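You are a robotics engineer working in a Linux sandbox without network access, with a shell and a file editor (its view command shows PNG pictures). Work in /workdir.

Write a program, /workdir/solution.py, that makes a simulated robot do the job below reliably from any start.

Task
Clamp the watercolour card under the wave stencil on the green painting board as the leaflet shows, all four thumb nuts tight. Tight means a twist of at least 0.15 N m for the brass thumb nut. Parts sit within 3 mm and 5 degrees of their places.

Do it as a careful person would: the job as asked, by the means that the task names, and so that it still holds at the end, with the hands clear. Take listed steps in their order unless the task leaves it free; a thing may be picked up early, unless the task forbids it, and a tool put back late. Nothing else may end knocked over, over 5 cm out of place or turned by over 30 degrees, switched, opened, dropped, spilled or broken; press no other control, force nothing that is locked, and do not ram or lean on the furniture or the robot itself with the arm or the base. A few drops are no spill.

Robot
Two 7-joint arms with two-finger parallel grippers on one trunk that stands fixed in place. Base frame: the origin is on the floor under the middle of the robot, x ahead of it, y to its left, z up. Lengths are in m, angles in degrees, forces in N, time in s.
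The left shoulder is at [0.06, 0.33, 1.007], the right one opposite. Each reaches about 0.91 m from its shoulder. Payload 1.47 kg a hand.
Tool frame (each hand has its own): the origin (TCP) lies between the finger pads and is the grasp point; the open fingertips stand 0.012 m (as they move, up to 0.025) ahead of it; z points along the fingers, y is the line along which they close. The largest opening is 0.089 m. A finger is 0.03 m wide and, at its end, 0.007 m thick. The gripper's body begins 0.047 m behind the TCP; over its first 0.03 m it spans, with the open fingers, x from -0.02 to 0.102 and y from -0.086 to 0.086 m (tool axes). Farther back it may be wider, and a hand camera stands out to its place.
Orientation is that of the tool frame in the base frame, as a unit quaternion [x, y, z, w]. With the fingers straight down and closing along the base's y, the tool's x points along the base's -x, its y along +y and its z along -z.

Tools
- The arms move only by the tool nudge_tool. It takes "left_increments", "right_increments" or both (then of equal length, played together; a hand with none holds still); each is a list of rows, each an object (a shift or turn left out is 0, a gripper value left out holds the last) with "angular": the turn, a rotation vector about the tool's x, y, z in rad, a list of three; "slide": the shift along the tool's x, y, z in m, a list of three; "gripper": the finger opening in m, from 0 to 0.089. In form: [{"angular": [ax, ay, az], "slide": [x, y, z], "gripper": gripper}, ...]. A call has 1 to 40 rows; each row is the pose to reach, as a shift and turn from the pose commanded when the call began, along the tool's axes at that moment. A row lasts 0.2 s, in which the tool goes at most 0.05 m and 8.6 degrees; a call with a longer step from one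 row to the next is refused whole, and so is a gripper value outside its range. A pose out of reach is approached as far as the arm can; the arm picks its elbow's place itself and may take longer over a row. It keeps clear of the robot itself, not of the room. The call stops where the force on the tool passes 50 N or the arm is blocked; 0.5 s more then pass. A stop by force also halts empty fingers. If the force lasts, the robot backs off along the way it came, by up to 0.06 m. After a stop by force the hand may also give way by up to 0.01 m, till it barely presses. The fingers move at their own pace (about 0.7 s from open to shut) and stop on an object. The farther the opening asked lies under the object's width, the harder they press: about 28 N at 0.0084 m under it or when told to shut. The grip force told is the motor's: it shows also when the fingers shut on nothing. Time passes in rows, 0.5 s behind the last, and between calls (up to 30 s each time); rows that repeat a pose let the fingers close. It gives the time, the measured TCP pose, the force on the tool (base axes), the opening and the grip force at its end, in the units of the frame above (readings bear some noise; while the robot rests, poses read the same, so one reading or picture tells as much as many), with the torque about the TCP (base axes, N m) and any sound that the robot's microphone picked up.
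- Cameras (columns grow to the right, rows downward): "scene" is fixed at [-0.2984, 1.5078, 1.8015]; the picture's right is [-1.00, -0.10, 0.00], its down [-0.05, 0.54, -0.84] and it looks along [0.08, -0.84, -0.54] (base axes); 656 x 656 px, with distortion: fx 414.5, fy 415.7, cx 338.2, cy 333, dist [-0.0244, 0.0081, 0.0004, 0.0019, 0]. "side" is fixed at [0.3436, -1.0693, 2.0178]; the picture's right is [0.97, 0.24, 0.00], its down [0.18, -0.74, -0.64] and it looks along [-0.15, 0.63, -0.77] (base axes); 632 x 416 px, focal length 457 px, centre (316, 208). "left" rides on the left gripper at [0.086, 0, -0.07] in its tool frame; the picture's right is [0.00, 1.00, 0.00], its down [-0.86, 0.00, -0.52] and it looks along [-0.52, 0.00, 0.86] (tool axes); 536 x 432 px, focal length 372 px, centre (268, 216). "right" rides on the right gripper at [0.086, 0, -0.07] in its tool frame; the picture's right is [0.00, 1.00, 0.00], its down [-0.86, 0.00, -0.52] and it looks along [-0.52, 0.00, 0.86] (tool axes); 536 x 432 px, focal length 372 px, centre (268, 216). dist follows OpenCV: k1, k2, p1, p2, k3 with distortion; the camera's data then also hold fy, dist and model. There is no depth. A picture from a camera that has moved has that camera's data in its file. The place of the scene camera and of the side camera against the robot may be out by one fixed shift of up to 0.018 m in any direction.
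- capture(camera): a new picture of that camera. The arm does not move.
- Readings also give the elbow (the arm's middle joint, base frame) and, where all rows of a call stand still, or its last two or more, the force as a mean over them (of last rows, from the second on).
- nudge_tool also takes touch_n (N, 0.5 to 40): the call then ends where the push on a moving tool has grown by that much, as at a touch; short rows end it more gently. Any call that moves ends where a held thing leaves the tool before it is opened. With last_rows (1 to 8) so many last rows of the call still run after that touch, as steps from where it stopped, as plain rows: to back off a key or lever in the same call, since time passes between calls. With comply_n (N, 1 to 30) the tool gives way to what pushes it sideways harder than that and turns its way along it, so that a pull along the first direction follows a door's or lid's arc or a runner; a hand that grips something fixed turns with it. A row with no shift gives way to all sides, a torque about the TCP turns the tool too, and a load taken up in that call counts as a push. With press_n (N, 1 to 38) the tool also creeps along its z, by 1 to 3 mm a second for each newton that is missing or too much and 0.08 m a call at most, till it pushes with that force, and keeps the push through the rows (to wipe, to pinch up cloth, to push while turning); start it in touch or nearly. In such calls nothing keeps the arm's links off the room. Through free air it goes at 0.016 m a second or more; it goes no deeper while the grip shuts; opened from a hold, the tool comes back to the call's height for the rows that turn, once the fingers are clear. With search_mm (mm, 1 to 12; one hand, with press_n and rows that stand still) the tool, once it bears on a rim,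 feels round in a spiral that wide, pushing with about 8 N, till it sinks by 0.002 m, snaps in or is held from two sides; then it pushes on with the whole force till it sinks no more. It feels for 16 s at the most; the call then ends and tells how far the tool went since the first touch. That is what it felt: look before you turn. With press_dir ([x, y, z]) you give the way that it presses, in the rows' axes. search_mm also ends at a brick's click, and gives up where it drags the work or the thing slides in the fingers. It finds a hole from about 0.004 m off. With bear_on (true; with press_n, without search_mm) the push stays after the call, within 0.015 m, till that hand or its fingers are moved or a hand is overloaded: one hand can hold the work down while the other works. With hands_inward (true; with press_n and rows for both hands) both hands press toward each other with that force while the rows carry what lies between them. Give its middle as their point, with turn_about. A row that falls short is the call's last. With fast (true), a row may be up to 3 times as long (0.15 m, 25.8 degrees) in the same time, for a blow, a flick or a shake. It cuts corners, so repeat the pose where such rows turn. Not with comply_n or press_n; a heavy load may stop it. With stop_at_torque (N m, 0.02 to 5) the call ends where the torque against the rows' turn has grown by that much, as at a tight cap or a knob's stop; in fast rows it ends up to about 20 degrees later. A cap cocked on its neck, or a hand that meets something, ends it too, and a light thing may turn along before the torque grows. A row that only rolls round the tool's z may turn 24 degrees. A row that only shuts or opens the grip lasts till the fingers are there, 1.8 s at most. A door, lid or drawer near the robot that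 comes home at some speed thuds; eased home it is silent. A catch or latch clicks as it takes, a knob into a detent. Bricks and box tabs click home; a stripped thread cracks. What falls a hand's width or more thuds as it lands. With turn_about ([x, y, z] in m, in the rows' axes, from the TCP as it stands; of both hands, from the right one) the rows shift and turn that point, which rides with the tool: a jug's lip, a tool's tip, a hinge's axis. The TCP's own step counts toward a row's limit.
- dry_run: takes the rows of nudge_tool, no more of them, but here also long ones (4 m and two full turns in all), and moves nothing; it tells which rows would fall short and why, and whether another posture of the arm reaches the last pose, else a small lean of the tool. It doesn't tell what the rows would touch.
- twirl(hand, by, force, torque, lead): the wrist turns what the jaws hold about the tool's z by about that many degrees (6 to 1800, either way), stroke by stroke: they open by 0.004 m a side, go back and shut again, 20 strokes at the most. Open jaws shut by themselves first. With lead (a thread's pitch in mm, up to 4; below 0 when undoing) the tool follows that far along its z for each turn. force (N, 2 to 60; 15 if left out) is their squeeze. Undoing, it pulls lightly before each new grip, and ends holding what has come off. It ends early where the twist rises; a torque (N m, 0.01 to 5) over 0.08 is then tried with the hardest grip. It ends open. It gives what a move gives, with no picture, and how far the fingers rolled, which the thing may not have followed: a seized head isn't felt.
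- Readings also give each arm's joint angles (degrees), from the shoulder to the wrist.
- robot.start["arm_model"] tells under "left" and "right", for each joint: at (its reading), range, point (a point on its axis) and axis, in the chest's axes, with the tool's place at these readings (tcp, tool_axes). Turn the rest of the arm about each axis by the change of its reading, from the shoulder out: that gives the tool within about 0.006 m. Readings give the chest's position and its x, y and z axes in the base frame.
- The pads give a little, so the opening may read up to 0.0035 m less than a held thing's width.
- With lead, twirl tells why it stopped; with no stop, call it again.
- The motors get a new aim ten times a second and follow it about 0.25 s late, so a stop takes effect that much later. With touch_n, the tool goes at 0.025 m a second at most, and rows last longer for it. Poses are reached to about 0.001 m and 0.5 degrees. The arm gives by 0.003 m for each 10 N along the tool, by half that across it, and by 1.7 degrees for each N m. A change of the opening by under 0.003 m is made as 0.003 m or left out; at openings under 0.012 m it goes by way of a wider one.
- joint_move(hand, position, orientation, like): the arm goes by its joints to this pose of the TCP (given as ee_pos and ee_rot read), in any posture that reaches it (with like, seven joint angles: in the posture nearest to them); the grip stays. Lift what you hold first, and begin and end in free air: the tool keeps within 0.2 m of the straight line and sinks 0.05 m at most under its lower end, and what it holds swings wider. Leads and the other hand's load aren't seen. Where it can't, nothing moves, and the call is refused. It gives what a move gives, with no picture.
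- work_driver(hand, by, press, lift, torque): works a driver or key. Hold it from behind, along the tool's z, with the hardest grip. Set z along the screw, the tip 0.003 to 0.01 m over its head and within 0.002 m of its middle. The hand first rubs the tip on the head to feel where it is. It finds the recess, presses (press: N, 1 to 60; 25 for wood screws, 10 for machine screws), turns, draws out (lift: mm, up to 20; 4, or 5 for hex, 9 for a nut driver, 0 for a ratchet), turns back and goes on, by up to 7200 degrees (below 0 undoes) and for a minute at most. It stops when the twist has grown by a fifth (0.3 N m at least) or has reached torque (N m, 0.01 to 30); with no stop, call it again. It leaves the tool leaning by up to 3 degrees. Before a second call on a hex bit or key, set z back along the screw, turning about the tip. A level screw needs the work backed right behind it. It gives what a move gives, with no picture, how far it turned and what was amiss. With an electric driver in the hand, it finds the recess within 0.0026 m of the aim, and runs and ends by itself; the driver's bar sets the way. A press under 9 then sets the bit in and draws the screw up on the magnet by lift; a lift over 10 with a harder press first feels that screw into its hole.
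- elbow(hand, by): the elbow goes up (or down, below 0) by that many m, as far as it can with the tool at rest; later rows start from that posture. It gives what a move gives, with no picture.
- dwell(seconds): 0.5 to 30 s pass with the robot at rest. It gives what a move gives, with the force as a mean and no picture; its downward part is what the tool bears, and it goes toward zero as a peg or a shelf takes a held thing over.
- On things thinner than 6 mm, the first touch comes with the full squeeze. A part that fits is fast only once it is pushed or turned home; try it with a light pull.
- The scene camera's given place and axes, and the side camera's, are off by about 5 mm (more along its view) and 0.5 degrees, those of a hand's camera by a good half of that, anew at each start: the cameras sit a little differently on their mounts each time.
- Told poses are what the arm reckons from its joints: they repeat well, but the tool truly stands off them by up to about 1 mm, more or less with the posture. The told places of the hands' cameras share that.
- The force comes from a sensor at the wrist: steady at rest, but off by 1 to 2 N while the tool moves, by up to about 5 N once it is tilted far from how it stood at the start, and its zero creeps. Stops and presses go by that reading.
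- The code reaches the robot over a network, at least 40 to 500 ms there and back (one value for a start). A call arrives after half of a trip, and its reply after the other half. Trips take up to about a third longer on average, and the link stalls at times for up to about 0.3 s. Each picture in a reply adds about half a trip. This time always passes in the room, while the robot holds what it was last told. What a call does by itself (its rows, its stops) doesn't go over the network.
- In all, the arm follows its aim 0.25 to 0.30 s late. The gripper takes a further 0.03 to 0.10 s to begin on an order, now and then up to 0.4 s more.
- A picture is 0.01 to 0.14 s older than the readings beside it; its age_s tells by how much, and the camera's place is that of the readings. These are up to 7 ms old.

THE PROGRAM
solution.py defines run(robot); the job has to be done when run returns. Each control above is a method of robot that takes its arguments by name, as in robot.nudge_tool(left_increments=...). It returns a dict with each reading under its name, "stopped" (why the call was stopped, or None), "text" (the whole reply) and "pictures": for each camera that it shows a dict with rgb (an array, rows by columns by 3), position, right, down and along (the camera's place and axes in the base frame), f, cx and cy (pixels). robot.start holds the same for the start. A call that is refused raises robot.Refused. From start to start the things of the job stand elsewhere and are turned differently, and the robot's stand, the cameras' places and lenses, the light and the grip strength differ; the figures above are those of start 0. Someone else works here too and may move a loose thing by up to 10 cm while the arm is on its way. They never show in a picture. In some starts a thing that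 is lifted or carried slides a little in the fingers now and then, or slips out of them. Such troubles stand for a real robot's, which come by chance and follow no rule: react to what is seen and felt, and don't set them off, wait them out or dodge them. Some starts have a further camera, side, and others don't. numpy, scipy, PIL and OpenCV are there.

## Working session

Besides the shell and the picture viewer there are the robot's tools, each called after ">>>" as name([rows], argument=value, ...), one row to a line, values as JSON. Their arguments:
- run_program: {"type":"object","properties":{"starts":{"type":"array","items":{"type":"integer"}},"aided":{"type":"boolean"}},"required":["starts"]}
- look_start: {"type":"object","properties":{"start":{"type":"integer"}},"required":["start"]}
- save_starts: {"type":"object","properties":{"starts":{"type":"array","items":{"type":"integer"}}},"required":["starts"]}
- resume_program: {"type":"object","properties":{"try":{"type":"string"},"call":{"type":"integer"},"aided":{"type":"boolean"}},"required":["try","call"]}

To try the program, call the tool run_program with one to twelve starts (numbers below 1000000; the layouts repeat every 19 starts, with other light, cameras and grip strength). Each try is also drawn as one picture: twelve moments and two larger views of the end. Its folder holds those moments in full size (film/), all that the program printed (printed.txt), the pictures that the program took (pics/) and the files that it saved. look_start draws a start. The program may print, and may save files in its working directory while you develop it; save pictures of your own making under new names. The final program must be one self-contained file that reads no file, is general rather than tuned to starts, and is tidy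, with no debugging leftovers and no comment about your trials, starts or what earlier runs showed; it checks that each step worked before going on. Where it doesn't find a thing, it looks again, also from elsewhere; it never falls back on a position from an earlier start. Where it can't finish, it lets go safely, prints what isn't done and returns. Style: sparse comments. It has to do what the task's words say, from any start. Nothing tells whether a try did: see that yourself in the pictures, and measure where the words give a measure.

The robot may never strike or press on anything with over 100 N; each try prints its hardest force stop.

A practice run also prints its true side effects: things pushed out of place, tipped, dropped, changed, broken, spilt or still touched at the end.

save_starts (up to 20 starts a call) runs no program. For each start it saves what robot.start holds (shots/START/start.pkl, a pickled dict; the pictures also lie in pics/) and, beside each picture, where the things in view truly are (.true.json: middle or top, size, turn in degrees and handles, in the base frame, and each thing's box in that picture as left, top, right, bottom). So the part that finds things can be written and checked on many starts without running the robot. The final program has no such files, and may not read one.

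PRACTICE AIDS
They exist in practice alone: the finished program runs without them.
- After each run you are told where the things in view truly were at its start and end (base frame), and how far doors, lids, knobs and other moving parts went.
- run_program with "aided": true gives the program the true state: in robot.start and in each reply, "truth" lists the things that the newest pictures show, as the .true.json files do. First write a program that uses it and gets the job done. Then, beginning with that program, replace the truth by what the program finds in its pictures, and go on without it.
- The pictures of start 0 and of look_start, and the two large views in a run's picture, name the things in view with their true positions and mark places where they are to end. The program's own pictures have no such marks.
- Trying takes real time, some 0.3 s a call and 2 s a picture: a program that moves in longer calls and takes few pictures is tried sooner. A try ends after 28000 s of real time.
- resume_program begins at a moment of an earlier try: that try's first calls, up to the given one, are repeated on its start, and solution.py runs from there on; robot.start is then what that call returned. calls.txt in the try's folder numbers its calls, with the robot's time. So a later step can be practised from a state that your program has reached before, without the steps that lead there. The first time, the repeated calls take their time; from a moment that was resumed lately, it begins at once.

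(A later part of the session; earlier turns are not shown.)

>>> run_program(starts=[88,89,90,91,92,93,94,95,96,97], aided=true)

```text
start 88: the program ran to its end; ended at 1814 s after 608 calls; force stops 0; side effects: none; picture: runs/026_start88/film.png
truly, at the start (base frame, m): green painting board middle [0.642, 0.032, 0.759], turned -84.0 degrees; stiff watercolour card middle [0.711, 0.255, 0.806], turned 175.0 degrees; wave stencil middle [0.59, 0.266, 0.767], turned -95.0 degrees; clamp bar middle [0.481, -0.135, 0.751], turned 99.0 degrees; clamp bar middle [0.652, -0.118, 0.751], turned 105.0 degrees; brass thumb nut middle [0.634, -0.225, 0.755], turned -177.0 degrees; brass thumb nut middle [0.623, -0.295, 0.755], turned -101.0 degrees; brass thumb nut middle [0.514, -0.333, 0.747], turned 22.0 degrees; brass thumb nut middle [0.75, -0.24, 0.747], turned 55.0 degrees; clamp board middle [0.6, -0.215, 0.744], turned -90.0 degrees
truly, at the end (base frame, m): green painting board middle [0.643, 0.032, 0.759], turned -85.0 degrees; stiff watercolour card middle [0.643, 0.032, 0.757], turned -85.0 degrees; wave stencil middle [0.644, 0.033, 0.769], turned -85.0 degrees; clamp bar middle [0.649, -0.035, 0.765], turned 95.0 degrees; clamp bar middle [0.638, 0.1, 0.765], turned 95.0 degrees; brass thumb nut middle [0.597, -0.04, 0.777], turned 17.0 degrees; brass thumb nut middle [0.701, -0.031, 0.777], turned 53.0 degrees; brass thumb nut middle [0.585, 0.095, 0.777], turned -50.0 degrees; brass thumb nut middle [0.689, 0.105, 0.777], turned 7.0 degrees; large red pan middle [0.697, -0.492, 0.748], turned -94.0 degrees; large green pan middle [0.697, -0.552, 0.748], turned -84.0 degrees

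start 89: the program ran to its end; ended at 1202 s after 461 calls; force stops 0; side effects: none; picture: runs/026_start89/film.png
truly, at the start (base frame, m): green painting board middle [0.531, -0.005, 0.759], turned -76.0 degrees; stiff watercolour card middle [0.694, 0.225, 0.806], turned -180.0 degrees; wave stencil middle [0.572, 0.225, 0.767], turned -90.0 degrees; clamp bar middle [0.592, -0.177, 0.753], turned -61.0 degrees; clamp bar middle [0.481, -0.252, 0.751], turned 84.0 degrees; brass thumb nut middle [0.641, -0.333, 0.755], turned 69.0 degrees; brass thumb nut middle [0.558, -0.375, 0.747], turned 169.0 degrees; brass thumb nut middle [0.633, -0.384, 0.747], turned -121.0 degrees; brass thumb nut middle [0.714, -0.301, 0.747], turned 102.0 degrees; clamp board middle [0.6, -0.265, 0.744], turned -90.0 degrees; large blue pan middle [0.697, -0.482, 0.748], turned -88.0 degrees; large pink pan middle [0.77, -0.482, 0.748], turned -84.0 degrees; large green pan middle [0.697, -0.602, 0.748], turned -84.0 degrees; stencil rest middle [0.6, 0.225, 0.754], turned -90.0 degrees; large black pan middle [0.77, -0.542, 0.748], turned -87.0 degrees
truly, at the end (base frame, m): green painting board middle [0.532, -0.007, 0.759], turned -76.0 degrees; stiff watercolour card middle [0.533, -0.007, 0.757], turned -76.0 degrees; wave stencil middle [0.532, -0.006, 0.769], turned -76.0 degrees; clamp bar middle [0.516, 0.059, 0.765], turned -75.0 degrees; clamp bar middle [0.55, -0.073, 0.765], turned 104.0 degrees; brass thumb nut middle [0.527, -0.12, 0.747], turned 123.0 degrees; brass thumb nut middle [0.599, -0.06, 0.777], turned -50.0 degrees; brass thumb nut middle [0.499, -0.086, 0.777], turned 114.0 degrees; brass thumb nut middle [0.74,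 -0.197, 0.747], turned 1.0 degrees; large blue pan middle [0.697, -0.482, 0.748], turned -88.0 degrees; large red pan middle [0.697, -0.542, 0.748], turned -94.0 degrees
Stopped: there is no room to lay a part down. Not fitted: a thumb nut, a thumb nut.

start 90: the program ran to its end; ended at 1438 s after 566 calls; force stops 0; side effects: none; picture: runs/026_start90/film.png
truly, at the start (base frame, m): green painting board middle [0.654, 0.038, 0.759], turned -96.0 degrees; stiff watercolour card middle [0.701, 0.276, 0.806], turned -179.0 degrees; wave stencil middle [0.579, 0.275, 0.767], turned -89.0 degrees; clamp bar middle [0.595, -0.177, 0.753], turned -93.0 degrees; clamp bar middle [0.501, -0.283, 0.753], turned -159.0 degrees; brass thumb nut middle [0.594, -0.328, 0.755], turned 126.0 degrees; brass thumb nut middle [0.59, -0.109, 0.747], turned 0.0 degrees; brass thumb nut middle [0.621, -0.276, 0.755], turned 60.0 degrees; brass thumb nut middle [0.691, -0.276, 0.751], turned 2.0 degrees; clamp board middle [0.591, -0.243, 0.744], turned -93.0 degrees; large blue pan middle [0.697, -0.432, 0.748], turned -88.0 degrees; large red pan middle [0.697, -0.492, 0.748], turned -94.0 degrees
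truly, at the end (base frame, m): green painting board middle [0.654, 0.037, 0.759], turned -96.0 degrees; stiff watercolour card middle [0.654, 0.037, 0.757], turned -97.0 degrees; wave stencil middle [0.655, 0.037, 0.769], turned -96.0 degrees; clamp bar middle [0.662, 0.105, 0.765], turned -97.0 degrees; clamp bar middle [0.646, -0.032, 0.765], turned -96.0 degrees; brass thumb nut middle [0.668, -0.267, 0.76], turned 21.0 degrees; brass thumb nut middle [0.594, -0.025, 0.777], turned 116.0 degrees; brass thumb nut middle [0.698, -0.037, 0.777], turned -144.0 degrees; brass thumb nut middle [0.691, -0.276, 0.751], turned 5.0 degrees; large red pan middle [0.697, -0.492, 0.748], turned -94.0 degrees; large green pan middle [0.697, -0.552, 0.748], turned -84.0 degrees
Stopped: a part could not be found or fitted. Not fitted: a thumb nut, a thumb nut.

start 91: the program ran to its end; ended at 1910 s after 669 calls; force stops 0; side effects: none; picture: runs/026_start91/film.png
truly, at the start (base frame, m): green painting board middle [0.652, 0.026, 0.759], turned -85.0 degrees; stiff watercolour card middle [0.703, 0.252, 0.806], turned 173.0 degrees; wave stencil middle [0.582, 0.267, 0.767], turned -97.0 degrees; clamp bar middle [0.641, -0.33, 0.745], turned 93.0 degrees; clamp bar middle [0.494, -0.166, 0.751], turned 151.0 degrees; brass thumb nut middle [0.624, -0.268, 0.755], turned 74.0 degrees; brass thumb nut middle [0.665, -0.192, 0.755], turned 128.0 degrees; brass thumb nut middle [0.613, -0.119, 0.752], turned 1.0 degrees; brass thumb nut middle [0.739, -0.163, 0.747], turned -138.0 degrees; stencil rest middle [0.61, 0.263, 0.754], turned -97.0 degrees; painting board leaflet middle [0.935, 0.01, 0.873], turned -106.0 degrees
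truly, at the end (base frame, m): green painting board middle [0.639, 0.024, 0.759], turned -84.0 degrees; stiff watercolour card middle [0.64, 0.024, 0.757], turned -84.0 degrees; wave stencil middle [0.638, 0.023, 0.769], turned -84.0 degrees; clamp bar middle [0.646, -0.044, 0.765], turned 96.0 degrees; clamp bar middle [0.631, 0.092, 0.765], turned 96.0 degrees; brass thumb nut middle [0.698, -0.038, 0.777], turned 101.0 degrees; brass thumb nut middle [0.594, -0.049, 0.777], turned 161.0 degrees; brass thumb nut middle [0.58, 0.086, 0.777], turned -120.0 degrees; brass thumb nut middle [0.684, 0.097, 0.777], turned 125.0 degrees; large red pan middle [0.697, -0.492, 0.748], turned -94.0 degrees; large green pan middle [0.697, -0.552, 0.748], turned -84.0 degrees

start 92: the program ran to its end; ended at 939 s after 378 calls; force stops 0; side effects: none; picture: runs/026_start92/film.png
truly, at the start (base frame, m): green painting board middle [0.539, 0.029, 0.759], turned 5.0 degrees; stiff watercolour card middle [0.706, 0.261, 0.806], turned -180.0 degrees; wave stencil middle [0.584, 0.261, 0.767], turned -90.0 degrees; clamp bar middle [0.55, -0.209, 0.753], turned 2.0 degrees; clamp bar middle [0.668, -0.212, 0.753], turned -97.0 degrees; brass thumb nut middle [0.483, -0.17, 0.747], turned 131.0 degrees; brass thumb nut middle [0.616, -0.28, 0.755], turned 58.0 degrees; brass thumb nut middle [0.487, -0.234, 0.747], turned -100.0 degrees; brass thumb nut middle [0.706, -0.095, 0.747], turned 17.0 degrees; clamp board middle [0.614, -0.223, 0.744], turned -88.0 degrees; stencil rest middle [0.612, 0.261, 0.754], turned -90.0 degrees
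truly, at the end (base frame, m): green painting board middle [0.539, 0.028, 0.759], turned 5.0 degrees; stiff watercolour card middle [0.538, 0.029, 0.757], turned 5.0 degrees; wave stencil middle [0.538, 0.028, 0.769], turned 5.0 degrees; clamp bar middle [0.47, 0.023, 0.765], turned 5.0 degrees; clamp bar middle [0.606, 0.033, 0.765], turned -175.0 degrees; brass thumb nut middle [0.475, -0.029, 0.777], turned 148.0 degrees; brass thumb nut middle [0.616, -0.28, 0.755], turned 58.0 degrees; brass thumb nut middle [0.494, -0.176, 0.747], turned 1.0 degrees; brass thumb nut middle [0.706, -0.095, 0.747], turned 17.0 degrees; large red pan middle [0.697, -0.492, 0.748], turned -94.0 degrees; large green pan middle [0.697, -0.552, 0.748], turned -84.0 degrees
Stopped: there is no room to lay a part down. Not fitted: a thumb nut, a thumb nut, a thumb nut.

start 93: the program ran to its end; ended at 1401 s after 583 calls; force stops 0; side effects: none; picture: runs/026_start93/film.png
truly, at the start (base frame, m): green painting board middle [0.662, 0.095, 0.759], turned 95.0 degrees; stiff watercolour card middle [0.717, 0.314, 0.806], turned -178.0 degrees; wave stencil middle [0.595, 0.311, 0.767], turned -88.0 degrees; clamp bar middle [0.538, -0.08, 0.749], turned -84.0 degrees; clamp bar middle [0.67, -0.263, 0.753], turned -84.0 degrees; brass thumb nut middle [0.553, -0.154, 0.755], turned -31.0 degrees; brass thumb nut middle [0.664, -0.202, 0.755], turned -159.0 degrees; brass thumb nut middle [0.486, -0.156, 0.747], turned -83.0 degrees; brass thumb nut middle [0.761, -0.198, 0.747], turned 98.0 degrees; clamp board middle [0.618, -0.178, 0.744], turned -90.0 degrees; stencil rest middle [0.623, 0.312, 0.754], turned -88.0 degrees
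truly, at the end (base frame, m): green painting board middle [0.644, 0.103, 0.759], turned 95.0 degrees; stiff watercolour card middle [0.644, 0.103, 0.757], turned -85.0 degrees; wave stencil middle [0.642, 0.104, 0.769], turned -85.0 degrees; clamp bar middle [0.638, 0.171, 0.765], turned -85.0 degrees; clamp bar middle [0.65, 0.036, 0.765], turned -85.0 degrees; brass thumb nut middle [0.598, 0.031, 0.777], turned 159.0 degrees; brass thumb nut middle [0.592, 0.098, 0.767], turned -88.0 degrees; brass thumb nut middle [0.702, 0.04, 0.777], turned -59.0 degrees; brass thumb nut middle [0.761, -0.198, 0.747], turned 98.0 degrees; large green pan middle [0.697, -0.502, 0.748], turned -84.0 degrees; large red pan middle [0.697, -0.442, 0.748], turned -94.0 degrees
Stopped: there is no room to lay a part down. Not fitted: a thumb nut, a thumb nut.

start 94: the program ran to its end; ended at 1099 s after 527 calls; force stops 0; side effects: none; picture: runs/026_start94/film.png
truly, at the start (base frame, m): green painting board middle [0.647, -0.022, 0.759], turned -94.0 degrees; stiff watercolour card middle [0.688, 0.204, 0.806], turned 168.0 degrees; wave stencil middle [0.569, 0.229, 0.767], turned -102.0 degrees; clamp bar middle [0.552, -0.15, 0.745], turned 90.0 degrees; clamp bar middle [0.512, -0.325, 0.753], turned 94.0 degrees; brass thumb nut middle [0.627, -0.365, 0.751], turned 21.0 degrees; brass thumb nut middle [0.593, -0.213, 0.755], turned 155.0 degrees; brass thumb nut middle [0.502, -0.195, 0.755], turned -178.0 degrees; brass thumb nut middle [0.755, -0.366, 0.747], turned 148.0 degrees; clamp board middle [0.595, -0.267, 0.744], turned -90.0 degrees; stencil rest middle [0.596, 0.223, 0.754], turned -102.0 degrees; large blue pan middle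 [0.697, -0.482, 0.748], turned -88.0 degrees
truly, at the end (base frame, m): green painting board middle [0.647, -0.022, 0.759], turned -94.0 degrees; stiff watercolour card middle [0.647, -0.022, 0.757], turned -94.0 degrees; wave stencil middle [0.648, -0.021, 0.769], turned -94.0 degrees; clamp bar middle [0.649, -0.141, 0.745], turned 91.0 degrees; clamp bar middle [0.642, -0.089, 0.765], turned 86.0 degrees; brass thumb nut middle [0.627, -0.365, 0.751], turned 21.0 degrees; brass thumb nut middle [0.593, -0.213, 0.755], turned 155.0 degrees; brass thumb nut middle [0.502, -0.195, 0.755], turned -178.0 degrees; brass thumb nut middle [0.755, -0.366, 0.747], turned 148.0 degrees; large blue pan middle [0.697, -0.482, 0.748], turned -88.0 degrees; large red pan middle [0.697, -0.542, 0.748], turned -94.0 degrees
Stopped: a part could not be found or fitted. Not fitted: a clamp bar, a thumb nut, a thumb nut, a thumb nut, a thumb nut.

start 95: the program ran to its end; ended at 1697 s after 485 calls; force stops 0; side effects: none; picture: runs/026_start95/film.png
truly, at the start (base frame, m): green painting board middle [0.647, 0.035, 0.759], turned -91.0 degrees; stiff watercolour card middle [0.689, 0.255, 0.806], turned 173.0 degrees; wave stencil middle [0.568, 0.27, 0.767], turned -97.0 degrees; clamp bar middle [0.535, -0.102, 0.745], turned -79.0 degrees; clamp bar middle [0.591, -0.182, 0.753], turned -96.0 degrees; brass thumb nut middle [0.595, -0.322, 0.755], turned -127.0 degrees; brass thumb nut middle [0.502, -0.26, 0.751], turned 144.0 degrees; brass thumb nut middle [0.65, -0.331, 0.755], turned 99.0 degrees; brass thumb nut middle [0.709, -0.264, 0.751], turned -112.0 degrees; clamp board middle [0.608, -0.25, 0.744], turned -101.0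 degrees; stencil rest middle [0.596, 0.267, 0.754], turned -97.0 degrees; large blue pan middle [0.697, -0.432, 0.748], turned -88.0 degrees
truly, at the end (base frame, m): green painting board middle [0.648, 0.033, 0.759], turned -91.0 degrees; stiff watercolour card middle [0.648, 0.034, 0.757], turned -91.0 degrees; wave stencil middle [0.647, 0.032, 0.769], turned -91.0 degrees; clamp bar middle [0.647, -0.034, 0.765], turned -91.0 degrees; clamp bar middle [0.649, 0.102, 0.765], turned 90.0 degrees; brass thumb nut middle [0.595, -0.034, 0.777], turned 84.0 degrees; brass thumb nut middle [0.597, 0.102, 0.777], turned -12.0 degrees; brass thumb nut middle [0.699, -0.036, 0.777], turned -92.0 degrees; brass thumb nut middle [0.701, 0.1, 0.777], turned -7.0 degrees; large red pan middle [0.697, -0.492, 0.748], turned -94.0 degrees; large green pan middle [0.697, -0.552, 0.748], turned -84.0 degrees

start 96: the program ran to its end; ended at 1456 s after 490 calls; force stops 0; side effects: none; picture: runs/026_start96/film.png
truly, at the start (base frame, m): green painting board middle [0.62, -0.065, 0.759], turned 9.0 degrees; stiff watercolour card middle [0.711, 0.171, 0.806], turned -178.0 degrees; wave stencil middle [0.589, 0.167, 0.767], turned -88.0 degrees; clamp bar middle [0.561, -0.259, 0.753], turned -85.0 degrees; clamp bar middle [0.621, -0.304, 0.753], turned -88.0 degrees; brass thumb nut middle [0.486, -0.312, 0.747], turned 2.0 degrees; brass thumb nut middle [0.522, -0.374, 0.751], turned 157.0 degrees; brass thumb nut middle [0.577, -0.376, 0.755], turned 140.0 degrees; brass thumb nut middle [0.774, -0.376, 0.747], turned -58.0 degrees; stencil rest middle [0.617, 0.168, 0.754], turned -88.0 degrees; clamp board middle [0.622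, -0.318, 0.744], turned -88.0 degrees; painting board leaflet middle [0.887, -0.009, 0.873], turned -91.0 degrees
truly, at the end (base frame, m): green painting board middle [0.62, -0.066, 0.759], turned 9.0 degrees; stiff watercolour card middle [0.62, -0.066, 0.757], turned 10.0 degrees; wave stencil middle [0.62, -0.065, 0.769], turned 9.0 degrees; clamp bar middle [0.553, -0.077, 0.765], turned -171.0 degrees; clamp bar middle [0.687, -0.055, 0.765], turned -170.0 degrees; brass thumb nut middle [0.593, -0.214, 0.752], turned 133.0 degrees; brass thumb nut middle [0.696, -0.106, 0.777], turned 100.0 degrees; brass thumb nut middle [0.561, -0.129, 0.777], turned -61.0 degrees; brass thumb nut middle [0.544, -0.026, 0.777], turned 113.0 degrees; clamp board middle [0.622, -0.318, 0.744], turned -88.0 degrees; large blue pan middle [0.697, -0.532, 0.748], turned -88.0 degrees
Stopped: a thumb nut does not tighten. Not fitted: a thumb nut, a thumb nut.

start 97: the program ran to its end; ended at 1664 s after 519 calls; force stops 0; side effects: none; picture: runs/026_start97/film.png
truly, at the start (base frame, m): green painting board middle [0.544, -0.026, 0.759], turned -52.0 degrees; stiff watercolour card middle [0.694, 0.225, 0.806], turned -180.0 degrees; wave stencil middle [0.572, 0.225, 0.767], turned -90.0 degrees; clamp bar middle [0.6, -0.199, 0.753], turned -90.0 degrees; clamp bar middle [0.634, -0.245, 0.753], turned 81.0 degrees; brass thumb nut middle [0.668, -0.38, 0.747], turned -89.0 degrees; brass thumb nut middle [0.509, -0.279, 0.755], turned -146.0 degrees; brass thumb nut middle [0.511, -0.364, 0.749], turned -72.0 degrees; brass thumb nut middle [0.827, -0.263, 0.747], turned -34.0 degrees; stencil rest middle [0.6, 0.225, 0.754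], turned -90.0 degrees; clamp board middle [0.6, -0.265, 0.744], turned -90.0 degrees; painting board leaflet middle [0.878, 0.104, 0.873], turned -86.0 degrees
truly, at the end (base frame, m): green painting board middle [0.545, -0.027, 0.759], turned -52.0 degrees; stiff watercolour card middle [0.545, -0.027, 0.757], turned -52.0 degrees; wave stencil middle [0.544, -0.027, 0.769], turned -52.0 degrees; clamp bar middle [0.503, 0.027, 0.765], turned 128.0 degrees; clamp bar middle [0.587, -0.081, 0.765], turned 128.0 degrees; brass thumb nut middle [0.546, -0.112, 0.777], turned -149.0 degrees; brass thumb nut middle [0.628, -0.048, 0.777], turned 90.0 degrees; brass thumb nut middle [0.543, 0.059, 0.777], turned -3.0 degrees; brass thumb nut middle [0.462, -0.006, 0.777], turned -179.0 degrees; large blue pan middle [0.697, -0.482, 0.748], turned -88.0 degrees; large red pan middle [0.697, -0.542, 0.748], turned -94.0 degrees
```

```bash
cd /workdir; ls; ls runs 2>/dev/null | tail -30; wc -l src/*.py; cat tools/lg; cat tools/sm; cat build.sh
```

```text
build.sh
pics
runs
shots
solution.py
src
start0
tools
view
023_start80
023_start81
023_start82
023_start83
023_start84
023_start85
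023_start86
023_start87
024_start76
024_start77
024_start78
024_start79
024_start80
024_start81
024_start82
024_start83
024_start84
024_start86
024_start87
025_start76
026_start88
026_start89
026_start90
026_start91
026_start92
026_start93
026_start94
026_start95
026_start96
026_start97
  186 src/base.py
  104 src/dev.py
   13 src/exp1.py
   43 src/exp2.py
   10 src/exp3.py
    2 src/exp4.py
   26 src/exp5.py
   28 src/exp6.py
  595 src/job.py
  238 src/plan.py
  152 src/scene.py
  417 src/vision.py
 1814 total
#!/bin/bash
# lg run_dir [from_time] [to_time] [width] : compact log
awk -v t=${2:-0} -v u=${3:-99999} '{ if (match($0,/^[0-9]+#/)) now=substr($0,1,RLENGTH-1)+0; if (now>=t && now<=u) print }' /workdir/runs/$1/log.txt | grep -v "${SKIP:-truth\|= follow.*\]$\|raise_elbow\|= plan_grasp\|^  *card}" | sed "s/stopped in row \([0-9]*\) ([a-z]* hand): /r\1 /; s/the force on the tool changed.*/TOUCH/; s/  */ /g; s/{'hand': '\([a-z]*\)', 'by': 1800, /\1 /; s/np.float64//; s/'fingers rolled': //; s/'strokes': //; s/'stopped': //; s/, 'sound': None//; s/the twist at the wrist rose to the torque asked for/TQ/; s/\([0-9]\.[0-9][0-9][0-9][0-9]\)[0-9]*/\1/g; s/'//g" | cut -c1-${4:-150}
#!/bin/bash
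# sm run_number : one block per start with the notable events
cd /workdir/runs
for d in ${1}_start*; do echo "== $d $(tail -1 $d/log.txt | cut -c1-30) $(grep -h 'Stopped\|CRASH' $d/printed.txt | cut -c1-110)"
grep -h "left the tool\|thud\| ! \|> survey\|set_down (\|REFUSED\|centre_card (\|= swing\|search_mm\|draw_rest\|plan_drag\|note_hold False" $d/log.txt | sed 's/  */ /g; s/^\([0-9]*\)#[0-9]* [=>] \(survey\|set_down\|centre_card\|draw_rest\|plan_drag\|raise_elbow\|swing\|note_hold\).*/\1:\2/; s/^\([0-9]*\)#[0-9]* ! \([a-z_]*\) .*/\1:!\2/; s/^\([0-9]*\)#.*left the tool.*/\1:SLIP/; s/^\([0-9]*\)#.*search_mm.*/\1:search/; s/^\([0-9]*\)#.*= follow.*\(\[[^[]*\]\)$/\1:follow\2/; s/REFUSED.*/REF/' | head -${2:-30} | tr '\n' ' '; echo; done
#!/bin/bash
# build.sh final | quick | dev [extra.py]
cd /workdir
cat src/base.py src/vision.py src/scene.py src/plan.py src/job.py > solution.py
if [ "$1" != final ]; then
  cat src/dev.py >> solution.py
  [ "$1" = quick ] && echo "_QUICK=True" >> solution.py || echo "_QUICK=False" >> solution.py
  [ -n "$2" ] && cat "$2" >> solution.py
fi
python3 -c "compile(open('solution.py').read(),'s','exec')" && wc -l solution.py
```

```bash
cd /workdir; cat src/base.py src/vision.py
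```

```text
from collections import namedtuple
from itertools import product

import cv2
import numpy as np
from scipy import fft
from scipy.ndimage import gaussian_filter1d
from scipy.optimize import least_squares
from scipy.spatial.transform import Rotation

UP = np.array([0.0, 0.0, 1.0])


def unit(v):
    v = np.asarray(v, float)
    return v / np.linalg.norm(v, axis=-1, keepdims=True)


def heading(deg):
    return np.array([np.cos(np.radians(deg)), np.sin(np.radians(deg)), 0.0])


def circle(radius, count):
    return radius * np.array([heading(a) for a in np.arange(count) * 360 / count])


def bearing(v):
    return np.degrees(np.arctan2(v[1], v[0]))


def wrap(deg, period=360):
    return (deg + period / 2) % period - period / 2


def turn(axis, deg):
    return Rotation.from_rotvec(unit(axis) * np.radians(deg)).as_matrix()


def at_height(p, z):
    return np.array([p[0], p[1], z])


def angle(R):
    return np.degrees(np.arccos(np.clip((np.trace(R, axis1=-2, axis2=-1) - 1) / 2, -1, 1)))


def swivel(a, b, share=1.0):
    """The shortest turn from direction a to direction b, or a share of it."""
    axis = np.cross(a, b) + [1e-9, 0, 0]
    return turn(axis, share * np.degrees(np.arctan2(np.linalg.norm(axis), a @ b)))


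def tool_down(yaw, lean=0.0):
    """Fingers down, the camera looking toward yaw; lean swings the fingers that way."""
    return turn(UP, yaw) @ turn([0, -1, 0], lean) @ np.diag([-1.0, 1.0, -1.0])


def fingertip(width):
    """How far the fingertips stand ahead of the TCP at this opening."""
    return np.interp(width, (0, 0.018, 0.026, 0.04, 0.06, 0.089), (0.0246, 0.0256, 0.0252, 0.0244, 0.0214, 0.0125))


def hand_points(closed, opened, pad=0.0):
    """Points on the hand, in the tool frame; the fingers sweep between two openings."""
    points = []
    for back, thick in ((0, 0.007), (0.006, 0.008), (0.014, 0.011), (0.025, 0.015), (0.045, 0.025)):
        points += [(x * (0.015 + pad), side * y, fingertip(closed) - back) for x in np.linspace(-1, 1, 7)
                   for y in (closed / 2, opened / 2, opened / 2 + thick + pad) for side in (-1, 1)]
    span = 0.064 + 0.27 * opened
    points += [(x, y * span, z) for x, z in ((-0.022, -0.045), (0.022, -0.045), (-0.04, -0.08), (0.04, -0.08))
               for y in np.linspace(-1, 1, 7)]
    points += [(x, y, z) for x, z in ((0.07, -0.042), (0.108, -0.042), (0.12, -0.08)) for y in (-0.05, 0, 0.05)]
    points += [point - back * UP for point in circle(0.055, 8) for back in (0.12, 0.18, 0.25)]
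    return np.array(points)


class Arm:
    def __init__(self, robot, hand):
        self.robot, self.hand = robot, hand
        model = robot.start["arm_model"][hand]
        chest = np.array(robot.start["chest position"])
        self.at, self.range = np.array(model["at"]), np.array(model["range"])
        self.points, self.axes = chest + model["point"], unit(model["axis"])
        self.tcp, self.tcp_axes = chest + model["tcp"], np.array(model["tool_axes"]).T
        self.shoulder = self.points[0]
        self.side = np.sign(self.shoulder[1])
        self.mount, self.grey, self.held = np.zeros(6), None, None
        self.read(robot.start)

    def read(self, reply):
        self.reply = reply
        self.p = np.array(reply[self.hand + "_ee_pos"])
        self.R = Rotation.from_quat(reply[self.hand + "_ee_rot"]).as_matrix()
        self.q = np.array(reply[self.hand + "_joint angles"])
        self.force = np.array(reply[self.hand + "_contact_force"])
        self.width = reply[self.hand + "_gripper_width"]
        return reply["stopped"]

    def forward(self, q):
        R, t, axes, points = np.eye(3), np.zeros(3), [], []
        turns = Rotation.from_rotvec(self.axes * np.radians(q - self.at)[:, None]).as_matrix()
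        for axis, point, T in zip(self.axes, self.points, turns):
            axes.append(R @ axis)
            points.append(R @ point + t)
            R, t = R @ T, t + R @ (point - T @ point)
        p = R @ self.tcp + t
        return p, R @ self.tcp_axes, np.vstack([np.cross(axes, p - points).T, np.transpose(axes)])

    def slack(self, p, R):
        """How much farther the arm could stretch at these poses."""
        v = self.shoulder - (p - 0.247 * R[..., 2])
        along = (v * R[..., 2]).sum(-1)
        return 0.649 - np.hypot(along, np.sqrt(((v * v).sum(-1) - along**2).clip(0)) - 0.076)

    def drawn_in(self, p, R):
        """The point, moved toward the shoulder as far as the reach requires."""
        for _ in range(60):
            if self.slack(p, R) < 0.008:
                p = p + 0.005 * unit(at_height(self.shoulder - p, 0))
        return p

    def posture(self, p, R):
        """Joint angles with the elbow up, or None."""
        if self.slack(p, R) < 0.004:
            return None
        azimuth = bearing(p - 0.247 * R[:, 2] - self.shoulder)
        q = np.array([azimuth * self.axes[0, 2], 20, 0, 100, 0, 60, 0.0])
        free = [0, 1, 3, 4, 5, 6]
        for _ in range(40):
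            p1, R1, J = self.forward(q)
            error = np.r_[p - p1, Rotation.from_matrix(R @ R1.T).as_rotvec()]
            if np.abs(error).max() < 1e-4:
                q = wrap(q)
                inside = (q > self.range[:, 0] + 5) & (q < self.range[:, 1] - 5)
                return q if inside.all() else None
            J = J[:, free]
            step = np.degrees(np.linalg.solve(J.T @ J + 1e-4 * np.eye(6), J.T @ error))
            q[free] += step / max(1, np.abs(step).max() / 30)
        return None

    def rows(self, rows, **options):
        return self.read(self.robot.nudge_tool(**{self.hand + "_increments": rows}, **options))

    def slide(self, p, R=None, grip=None, step=0.04, hold=1, **options):
        """Go straight to a pose."""
        shift = self.R.T @ (p - self.p)
        spin = np.zeros(3) if R is None else Rotation.from_matrix(self.R.T @ R).as_rotvec()
        n = int(np.ceil(max(np.linalg.norm(shift) / step, np.linalg.norm(spin) / 0.13, 1)))
        n = min(n, 40 - hold)
        rows = [{"slide": (shift * k / n).tolist(), "angular": (spin * k / n).tolist()}
                for k in [*range(1, n + 1)] + [n] * hold]
        if grip is not None:
            rows[0]["gripper"] = float(grip)
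        return self.rows(rows, **options)

    def grip(self, width):
        return self.rows([{"gripper": float(width)}] * 2)

    def path(self, start, q, count=25):
        """Tool poses on the way from above the present pose to a posture, the joints turning evenly."""
        shares = np.linspace(0, 1, count)
        places, turns, _ = map(np.array, zip(*(self.forward(self.q + t * (q - self.q)) for t in shares)))
        return places + np.outer(1 - shares, start - places[0]), turns

    def follow(self, q):
        places, turns = self.path(self.p, q)
        pace = max(np.linalg.norm(np.diff(places, axis=0), axis=1).max() / 0.04,
                   angle(turns[:-1] @ turns[1:].transpose(0, 2, 1)).max() / 7)
        places, turns = (poses[1:] for poses in self.path(self.p, q, int(24 * pace) + 3))
        for first in range(0, len(places), 22):
            rows = [{"slide": (self.R.T @ (p - self.p)).tolist(),
                     "angular": Rotation.from_matrix(self.R.T @ R).as_rotvec().tolist()}
                    for p, R in zip(places[first:first + 22], turns[first:first + 22])]
            stopped = self.rows(rows)
            if stopped:
                return stopped
        return None

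    def raise_elbow(self):
        if abs(self.q[2]) > 12:
            self.read(self.robot.elbow(hand=self.hand, by=0.2))

    def swing(self, p, R, q):
        orientation = Rotation.from_matrix(R).as_quat().tolist()
        return self.read(self.robot.joint_move(hand=self.hand, position=p.tolist(), orientation=orientation,
                                               like=q.tolist()))


class View:
    """One picture of a hand camera, with the fingers masked out."""

    def __init__(self, arm, picture, p, R, width):
        self.arm, self.p, self.R, self.width = arm, p, R, width
        self.rgb = picture["rgb"].astype(np.float32)
        self.f, self.centre = picture["f"], np.array([picture["cx"], picture["cy"]]) - 0.5
        self.told_place = np.array(picture["position"])
        told = np.column_stack([picture["right"], picture["down"], picture["along"]])
        self.told_axes = Rotation.from_matrix(told).as_matrix()
        self.cache = {}
        self.free = np.ones(self.rgb.shape[:2], np.float32)
        sections = ((0.014, 0.009, fingertip(width) + 0.003), (0.018, 0.022, -0.015), (0.022, 0.05, -0.045))
        for side in (-1, 1):
            corners = [(sx * x, side * (width / 2 + y), z)
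                       for x, thick, z in sections for sx in (-1, 1) for y in (-0.001, thick)]
            self.hide(p + corners @ R.T)

    def hide(self, corners):
        hull = cv2.convexHull(self.project(corners).astype(np.int32))
        cv2.fillConvexPoly(self.free, hull, 0)

    def pose(self, mount=None):
        mount = self.arm.mount if mount is None else mount
        return (self.told_place + self.told_axes @ mount[3:],
                self.told_axes @ Rotation.from_rotvec(mount[:3]).as_matrix())

    def project(self, points, mount=None):
        place, axes = self.pose(mount)
        d = (points - place) @ axes
        return d[..., :2] / np.maximum(d[..., 2:], 0.01) * self.f + self.centre

    @staticmethod
    def pick(image, uv):
        uv = np.atleast_3d(uv).astype(np.float32) if uv.ndim == 3 else uv[None].astype(np.float32)
        return cv2.remap(image, uv, None, cv2.INTER_LINEAR)

    def colours(self, points, blur=1.0):
        """Colours at a grid of points, the table's grey being 1, and which of them are in view."""
        uv = self.project(points)
        image = cv2.GaussianBlur(self.rgb, (0, 0), blur) / self.arm.grey
        return self.pick(image, uv), self.pick(self.free, uv) > 0.99

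    def edges(self, blur, distance):
        blur *= 2 if distance < 0.19 else 1.5 if distance < 0.26 else 1
        if blur not in self.cache:
            self.cache[blur] = edge_tensor(self.rgb / self.arm.grey, blur)
        return self.cache[blur]


def edge_tensor(image, blur):
    """Colour gradient tensor (xx, xy, yy), scaled to about 1 on the crest of any clear edge."""
    smooth = cv2.GaussianBlur(np.sqrt(image + 0.05), (0, 0), blur)
    gx, gy = (cv2.Scharr(smooth, -1, *order) / 32 for order in ((1, 0), (0, 1)))
    tensor = np.dstack([(gx * gx).sum(2), (gx * gy).sum(2), (gy * gy).sum(2)])
    size = 2 * int(1.5 * blur + 0.5) + 1
    crest = cv2.dilate(tensor[..., 0] + tensor[..., 2], np.ones((size, size), np.uint8))
    crest = cv2.GaussianBlur(crest, (0, 0), blur)
    return tensor / (crest + (0.025 / blur) ** 2)[..., None]


def table_grey(views):
    pixels = np.concatenate([view.rgb[::4, ::4][view.free[::4, ::4] > 0] for view in views]) + 1
    grey = np.median(pixels, 0)
    for _ in range(3):
        c = pixels / grey
        grey = np.median(pixels[(c.max(1) < 1.15 * c.min(1)) & (np.abs(np.log(c.mean(1))) < 0.35)], 0)
    return grey


def green(c):
    return (c[..., 1] > 1.25 * c[..., 0]) & (c[..., 1] > c[..., 2])


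def blue(c):
    return (c[..., 2] > 1.25 * c[..., 0]) & (c[..., 2] > 1.1 * c[..., 1])


def wood(c):
    return (c[..., 0] > 1.3 * c[..., 2]) & (c[..., 0] > 1.08 * c[..., 1])


def brass(c):
    return (c[..., 1] > 1.8 * c[..., 2]) & (c[..., 0] > c[..., 1])


def gleaming(c):
    return brass(c) | (c[..., 1] > 1.4)


def neutral(c):
    return c.max(-1) < 1.3 * c.min(-1)


def pale(c):
    return neutral(c) & (c.mean(-1) > 1.1)


class Shape:
    """A thing's edges and solid parts, measured from the middle of its underside."""

    def __init__(self, size, colour, patch, yaws=(0, 180)):
        self.size, self.colour, self.yaws = np.array(size), colour, yaws
        self.patch = np.array(patch, float)
        self.edge = np.zeros((0, 4, 3))
        self.solids = []

    def line(self, a, b, faces, count):
        """An edge shows where one of its two faces does."""
        a, b = np.array(a, float), np.array(b, float)
        rows = [(a + (b - a) * t, unit(b - a), *faces) for t in (np.arange(count) + 0.5) / count]
        self.edge = np.concatenate([self.edge, rows])
        return self

    def ring(self, centre, radius, face, count, wall=True):
        for out in circle(1, count):
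            row = (centre + radius * out, np.cross(UP, out), face * UP, out if wall else face * UP)
            self.edge = np.concatenate([self.edge, [row]])
        return self

    def rim(self, z, face, counts):
        for axis, count in enumerate(counts):
            along, out = np.eye(3)[axis], np.eye(3)[1 - axis]
            for side in (-1, 1):
                middle = side * out * self.size / 2 + z * UP
                half = along * self.size / 2
                self.line(middle - half, middle + half, (face * UP, side * out), count)
        return self

    def holes(self, centres, radius, z, face, count):
        for centre in centres:
            self.ring(at_height(centre, z), radius, face, count, wall=False)
        return self

    def solid(self, size=None, foot=(0, 0, 0), rounded=False):
        half = np.array(self.size if size is None else size) / 2
        self.solids.append((foot + half * UP, half, rounded))
        return self


def patch(xs, ys, z):
    return [(x, y, z) for x in xs for y in ys]


X, Y = np.eye(3)[:2]
STUDS = np.array(patch((-0.068, 0.068), (-0.052, 0.052), 0))
BAR_HOLES = np.array(patch([0], (-0.052, 0.052), 0))
STUD_TOP = 0.038

BOARD = Shape((0.19, 0.2, 0.018), green, patch((-0.082, 0.082), (-0.07, 0, 0.07), 0.018), (0, 90))
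BOARD.rim(0.018, 1, (16, 16)).solid()
for stud in STUDS:
    BOARD.solid((0.006, 0.006, STUD_TOP), stud, True)

PLATE = Shape((0.18, 0.19, 0.008), wood, patch((-0.08, 0, 0.08), (-0.085, 0, 0.085), 0.008))
PLATE.rim(0.008, 1, (16, 16)).rim(0, -1, (4, 4)).solid()

REST = Shape((0.19, 0.22, 0.008), wood, patch((-0.089, 0.089), (-0.09, -0.03, 0.03, 0.09), 0.008))
REST.rim(0.008, 1, (16, 16)).rim(0, -1, (4, 4)).solid()
REST.solid((0.17, 0.032, 0.028), (0, 0.092, 0)).solid((0.105, 0.15, 0.016), (0, -0.028, 0))
SLOT = np.array([0, 0.092, 0.012])

CARD = Shape((0.108, 0.14, 0.002), neutral, patch((-0.04, 0, 0.04), (-0.05, 0, 0.05), 0.002))
CARD.rim(0.002, 1, (16, 16)).solid()

STANDING_CARD = Shape((0.14, 0.002, 0.108), pale, patch((-0.05, 0, 0.05), [0], 0.108)).solid()
for side in (-1, 1):
    STANDING_CARD.line((-0.07, side * 0.0012, 0.108), (0.07, side * 0.0012, 0.108), (UP, side * Y), 20)
    STANDING_CARD.line((side * 0.07, 0, 0.02), (side * 0.07, 0, 0.108), (Y, -Y), 14)

STENCIL = Shape((0.158, 0.152, 0.002), blue, patch((-0.055, 0.055), (-0.068, -0.03, 0.03, 0.068), 0.002))
STENCIL.rim(0.002, 1, (14, 14)).holes(STUDS, 0.00365, 0.002, 1, 12)
STENCIL.solid().solid((0.016, 0.016, 0.022), rounded=True)

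BAR = Shape((0.0178, 0.143, 0.01), neutral, patch([0], np.linspace(-0.04, 0.04, 5), 0.01))
BAR.rim(0.01, 1, (5, 14)).rim(0, -1, (3, 8)).solid()
BAR.holes(BAR_HOLES, 0.0038, 0.01, 1, 12).holes(BAR_HOLES, 0.0038, 0, -1, 12)

NUT = Shape((0.025, 0.025, 0.014), gleaming, circle(0.008, 6) + 0.012 * UP, (0, 1))
NUT.ring(0.014 * UP, 0.0124, 1, 32).ring(0.0053 * UP, 0.0124, -1, 24).holes([UP], 0.0037, 0.014, 1, 16)
NUT.ring(0 * UP, 0.0075, -1, 16, wall=False).holes([UP], 0.0037, 0, -1, 16).solid(rounded=True)

LEAFLET_FOOT = Shape((0.42, 0.02, 0), pale, patch(np.linspace(-0.2, 0.2, 15), [0.006], 0), (-135, -45))
LEAFLET_FOOT.line(-0.21 * X, 0.21 * X, (UP, UP), 60)
LEAFLET = Shape((0.42, 0.3, 0), pale, []).solid((0.46, 0.6, 0.15), (0, 0, -0.15))
LEAFLET_SLOPE = 63


class Thing:
    def __init__(self, shape, p, R, score=0.0):
        self.shape, self.p, self.R, self.score = shape, np.array(p, float), R, score
        self.views = []

    @property
    def yaw(self):
        return bearing(self.R[:, 0])

    @property
    def tilt(self):
        return np.degrees(np.arccos(np.clip(self.R[2, 2], -1, 1)))

    @property
    def middle(self):
        return self.world(self.shape.size * UP / 2)

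    def world(self, points):
        return self.p + np.asarray(points) @ self.R.T

    @property
    def outline(self):
        return self.world(self.shape.edge[:, 0])

    def local(self, points):
        return (points - self.p) @ self.R

    def moved(self, p, R):
        """This thing, taken as given in a frame that stands at p, R."""
        return Thing(self.shape, p + R @ self.p, R @ self.R, self.score)

    def seen_from(self, p, R):
        return Thing(self.shape, (self.p - p) @ R, R.T @ self.R, self.score)

    def turned(self, R):
        """This thing, turned about its middle."""
        return Thing(self.shape, self.middle + R @ (self.p - self.middle), R @ self.R, self.score)

    def distance(self, points):
        local, nearest = self.local(points), np.inf
        for centre, half, rounded in self.shape.solids:
            d = np.abs(local - centre)
            if rounded:
                d[..., 0], d[..., 1] = np.hypot(d[..., 0], d[..., 1]), 0
            d -= half
            nearest = np.minimum(nearest, np.linalg.norm(d.clip(0), axis=-1) + d.max(-1).clip(None, 0))
        return nearest


def match(shape, places, turns, views, blur):
    """For many poses at once: the edge support of the visible model points, and their number."""
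    points, tangents, face_a, face_b = (shape.edge[:, i] @ turns.transpose(0, 2, 1) for i in range(4))
    points = points + places[:, None]
    support, count = np.zeros(len(places)), np.zeros(len(places))
    for view in views:
        place, axes = view.pose()
        ray = place - points
        facing = np.maximum((face_a * ray).sum(-1), (face_b * ray).sum(-1)) / np.linalg.norm(ray[0, 0])
        d, t = -ray @ axes, tangents @ axes
        xy = d[..., :2] / np.maximum(d[..., 2:], 0.01)
        tx, ty = np.moveaxis(t[..., :2] - xy * t[..., 2:], -1, 0)
        uv = xy * view.f + view.centre
        xx, xy, yy = np.moveaxis(view.pick(view.edges(blur, d[0, :, 2].mean()), uv), -1, 0)
        across = (xx * ty * ty - 2 * xy * tx * ty + yy * tx * tx) / (tx * tx + ty * ty + 1e-9)
        weight = np.clip(facing / 0.2, 0, 1) * view.pick(view.free, uv)
        support += (weight * across).sum(1)
        count += weight.sum(1)
    return support, count


def seen_in(thing, views):
    uv = [view.project(thing.outline) for view in views]
    return [view for view, at in zip(views, uv) if view.pick(view.free, at).mean() > 0.3]


def rating(thing, views):
    support, count = match(thing.shape, thing.p[None], thing.R[None], views, 1.0)
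    return support[0] / (count[0] + 5)


def refine(thing, views, spread, blurs=(2.5, 1.0), prior=0.0):
    """The best pose near a guess; spread holds the doubt in x, y, z (m) and about them (degrees)."""
    views = seen_in(thing, views)
    if not views:
        return Thing(thing.shape, thing.p, thing.R)
    rng = np.random.default_rng(0)
    scale = np.r_[spread[:3], np.radians(spread[3:])]
    mean, cov = np.zeros(6), np.eye(6)

    def poses(draws):
        turns = thing.R @ Rotation.from_rotvec(draws[:, 3:] * scale[3:]).as_matrix()
        pivot = thing.shape.size * UP / 2
        return thing.middle + draws[:, :3] * scale[:3] @ thing.R.T - turns @ pivot, turns

    for blur in blurs:
        for _ in range(7):
            draws = rng.multivariate_normal(mean, cov, 160)
            draws[0] = mean
            support, count = match(thing.shape, *poses(draws), views, blur)
            merit = (support - 0.35 * count) / len(thing.shape.edge) - prior * (draws**2).sum(1)
            best = draws[np.argsort(-merit)[:20]]
            cov = 0.2 * cov + 0.8 * (best - mean).T @ (best - mean) / len(best) + 1e-6 * np.eye(6)
            mean = best.mean(0)
    places, turns = poses(mean[None])
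    fitted = Thing(thing.shape, places[0], turns[0])
    fitted.score = rating(fitted, views)
    return fitted


def samples(points, views):
    return [colours[seen] for colours, seen in (view.colours(points[None]) for view in views)]


def fraction(colour, points, views):
    hits = colour(np.concatenate(samples(points, views)))
    return hits.mean() if len(hits) else 0.0


def colour_share(thing, views):
    return fraction(thing.shape.colour, thing.world(thing.shape.patch), views)


def passes_for_nut(nut, views):
    """Brass is mottled, unlike paint; a faint outline must also hold the only brass about."""
    core = nut.middle + np.vstack([circle(0.002, 8), circle(0.005, 8)])
    mottled = any(len(c) and c.sum(1).max() > 1.35 * c.sum(1).min() for c in samples(core, views))
    alone = fraction(brass, core, views) > 0.5 and fraction(brass, nut.middle + circle(0.02, 12), views) < 0.1
    return mottled and (nut.score > 0.5 or alone)


def plan_grid(low, high, z, cell):
    xs, ys = np.arange(low[0], high[0], cell), np.arange(low[1], high[1], cell)
    return np.dstack([*np.meshgrid(xs, ys), np.full((len(ys), len(xs)), z)])


def proposals(shape, views, z, area, count):
    """Level poses at which the shape's top outline fits the pictures best, laid flat at height z."""
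    cell = 0.002
    grid = plan_grid(*area, z + shape.size[2], cell)
    field, tint, cover = np.zeros(grid.shape[:2], complex), np.zeros(grid.shape[:2]), 0.3
    for view in views:
        pixel = np.linalg.norm(view.pose()[0][2] - z) / view.f
        colours, seen = view.colours(grid, max(0.6, 0.4 * cell / pixel))
        seen = cv2.erode(seen.astype(np.uint8), np.ones((5, 5), np.uint8))
        xx, xy, yy = np.moveaxis(edge_tensor(colours, 0.9), -1, 0)
        field += seen * (xx - yy + 2j * xy)
        tint += seen * shape.colour(colours)
        cover = cover + seen
    size = [cv2.getOptimalDFTSize(n + 120) for n in field.shape]
    field, tint = fft.fft2((field / cover).astype(np.complex64), size), fft.rfft2(tint / cover, size)
    top = shape.edge[shape.edge[:, 2, 2] > 0.9]
    yaws = np.arange(*shape.yaws, 2.5)
    fits = []
    for yaw in yaws:
        edge = top @ turn(UP, yaw).T
        outline, inside = np.zeros(size, np.complex64), np.zeros(size, np.float32)
        spots = tuple(np.round(-edge[:, 0, 1::-1] / cell).astype(int).T)
        np.add.at(outline, spots, -(edge[:, 1, 0] - 1j * edge[:, 1, 1]) ** 2 / len(edge))
        spots = tuple(np.round(-(shape.patch @ turn(UP, yaw).T)[:, 1::-1] / cell).astype(int).T)
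        np.add.at(inside, spots, 1 / len(shape.patch))
        fit = fft.ifft2(field * fft.fft2(outline)).real * fft.irfft2(tint * fft.rfft2(inside), size)
        fits.append(fit[:grid.shape[0], :grid.shape[1]].astype(np.float32))
    best, which = np.max(fits, 0), np.argmax(fits, 0)
    found = []
    for _ in range(count):
        i, j = np.unravel_index(best.argmax(), best.shape)
        if best[i, j] < 0.04:
            break
        found.append(Thing(shape, at_height(grid[i, j], z), turn(UP, yaws[which[i, j]]), best[i, j]))
        cv2.circle(best, (j, i), 8, 0, -1)
    return found


def ruler_points():
    side = [(s * 0.0888, t, 0, 0, 1, 0) for s in (-1, 1) for t in np.arange(-0.092, 0.0921, 0.0015)]
    ends = [(t, s * 0.094, 0, 1, 0, 0) for s in (-1, 1) for t in np.arange(-0.087, 0.0871, 0.0015)]
    return np.array(side + ends).reshape(-1, 2, 3) + [[0, 0, BOARD.size[2]], [0, 0, 0]]


RULER = ruler_points()


def ruler_marks(view, board, mount, reach):
    """Where the board's yellow frame line crosses the normals of its expected image."""
    uv = view.project(board.world(RULER[:, 0]), mount)
    along = unit(view.project(board.world(RULER[:, 0] + 0.001 * RULER[:, 1]), mount) - uv)
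    normal = along[:, ::-1] * [-1, 1]
    steps = np.arange(-reach - 4, reach + 4.01, 0.5)
    probes = uv[:, None] + steps[:, None] * normal[:, None]
    red, grn, blu = np.moveaxis(view.pick(view.rgb / view.arm.grey, probes), -1, 0)
    ridge = -gaussian_filter1d(red - 0.5 * blu, 2.4, axis=1, order=2)
    ridge[(grn < 1.12 * blu) | (grn < 0.9 * red) | (view.pick(view.free, probes) < 0.99)] = -1
    ridge[:, :8] = ridge[:, -8:] = -1
    i, k = np.arange(len(uv)), np.clip(ridge.argmax(1), 1, len(steps) - 2)
    before, peak, after = ridge[i, k - 1], ridge[i, k], ridge[i, k + 1]
    good = (peak > 0.003) & (before > 0) & (after > 0)
    offset = steps[k] + 0.25 * (before - after) / np.where(good, before - 2 * peak + after - 1e-9, -1)
    return i[good], (uv + normal * offset[:, None])[good], normal[good]


def fit_board(board, views, reaches=(8, 4, 2), calibrate=False):
    """The board's place from its frame line; to calibrate, the camera's mount is fitted too."""
    scale = np.array([0.01, 0.01, 3.0, 0.005, 0.005, 0.005, 0.003, 0.003, 0.005])

    def unpack(x):
        placed = Thing(BOARD, board.p + [x[0], x[1], 0], turn(UP, board.yaw + x[2]))
        return placed, x[3:] if calibrate else None

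    def misfit(x):
        placed, mount = unpack(x)
        points = placed.world(RULER[:, 0])
        return np.concatenate([((view.project(points[i], mount) - at) * normal).sum(1)
                               for view, (i, at, normal) in zip(views, marks)])

    def cost(x, soft):
        errors = misfit(x)
        return np.r_[np.sign(errors) * soft * np.sqrt(np.log1p((errors / soft) ** 2)), x / scale[:len(x)]]

    x = np.r_[0, 0, 0, views[0].arm.mount] if calibrate else np.zeros(3)
    for reach in reaches:
        marks = [ruler_marks(view, *unpack(x), reach) for view in views]
        x = least_squares(cost, x, x_scale=scale[:len(x)], args=(max(0.3, reach / 6),), max_nfev=30).x
    placed, mount = unpack(x)
    expected = sum(view.pick(view.free, view.project(placed.world(RULER[:, 0]), mount)).sum() for view in views)
    placed.score = (np.abs(misfit(x)) < 0.8).sum() / (expected + 60)
    placed.mount = mount
    return placed
```

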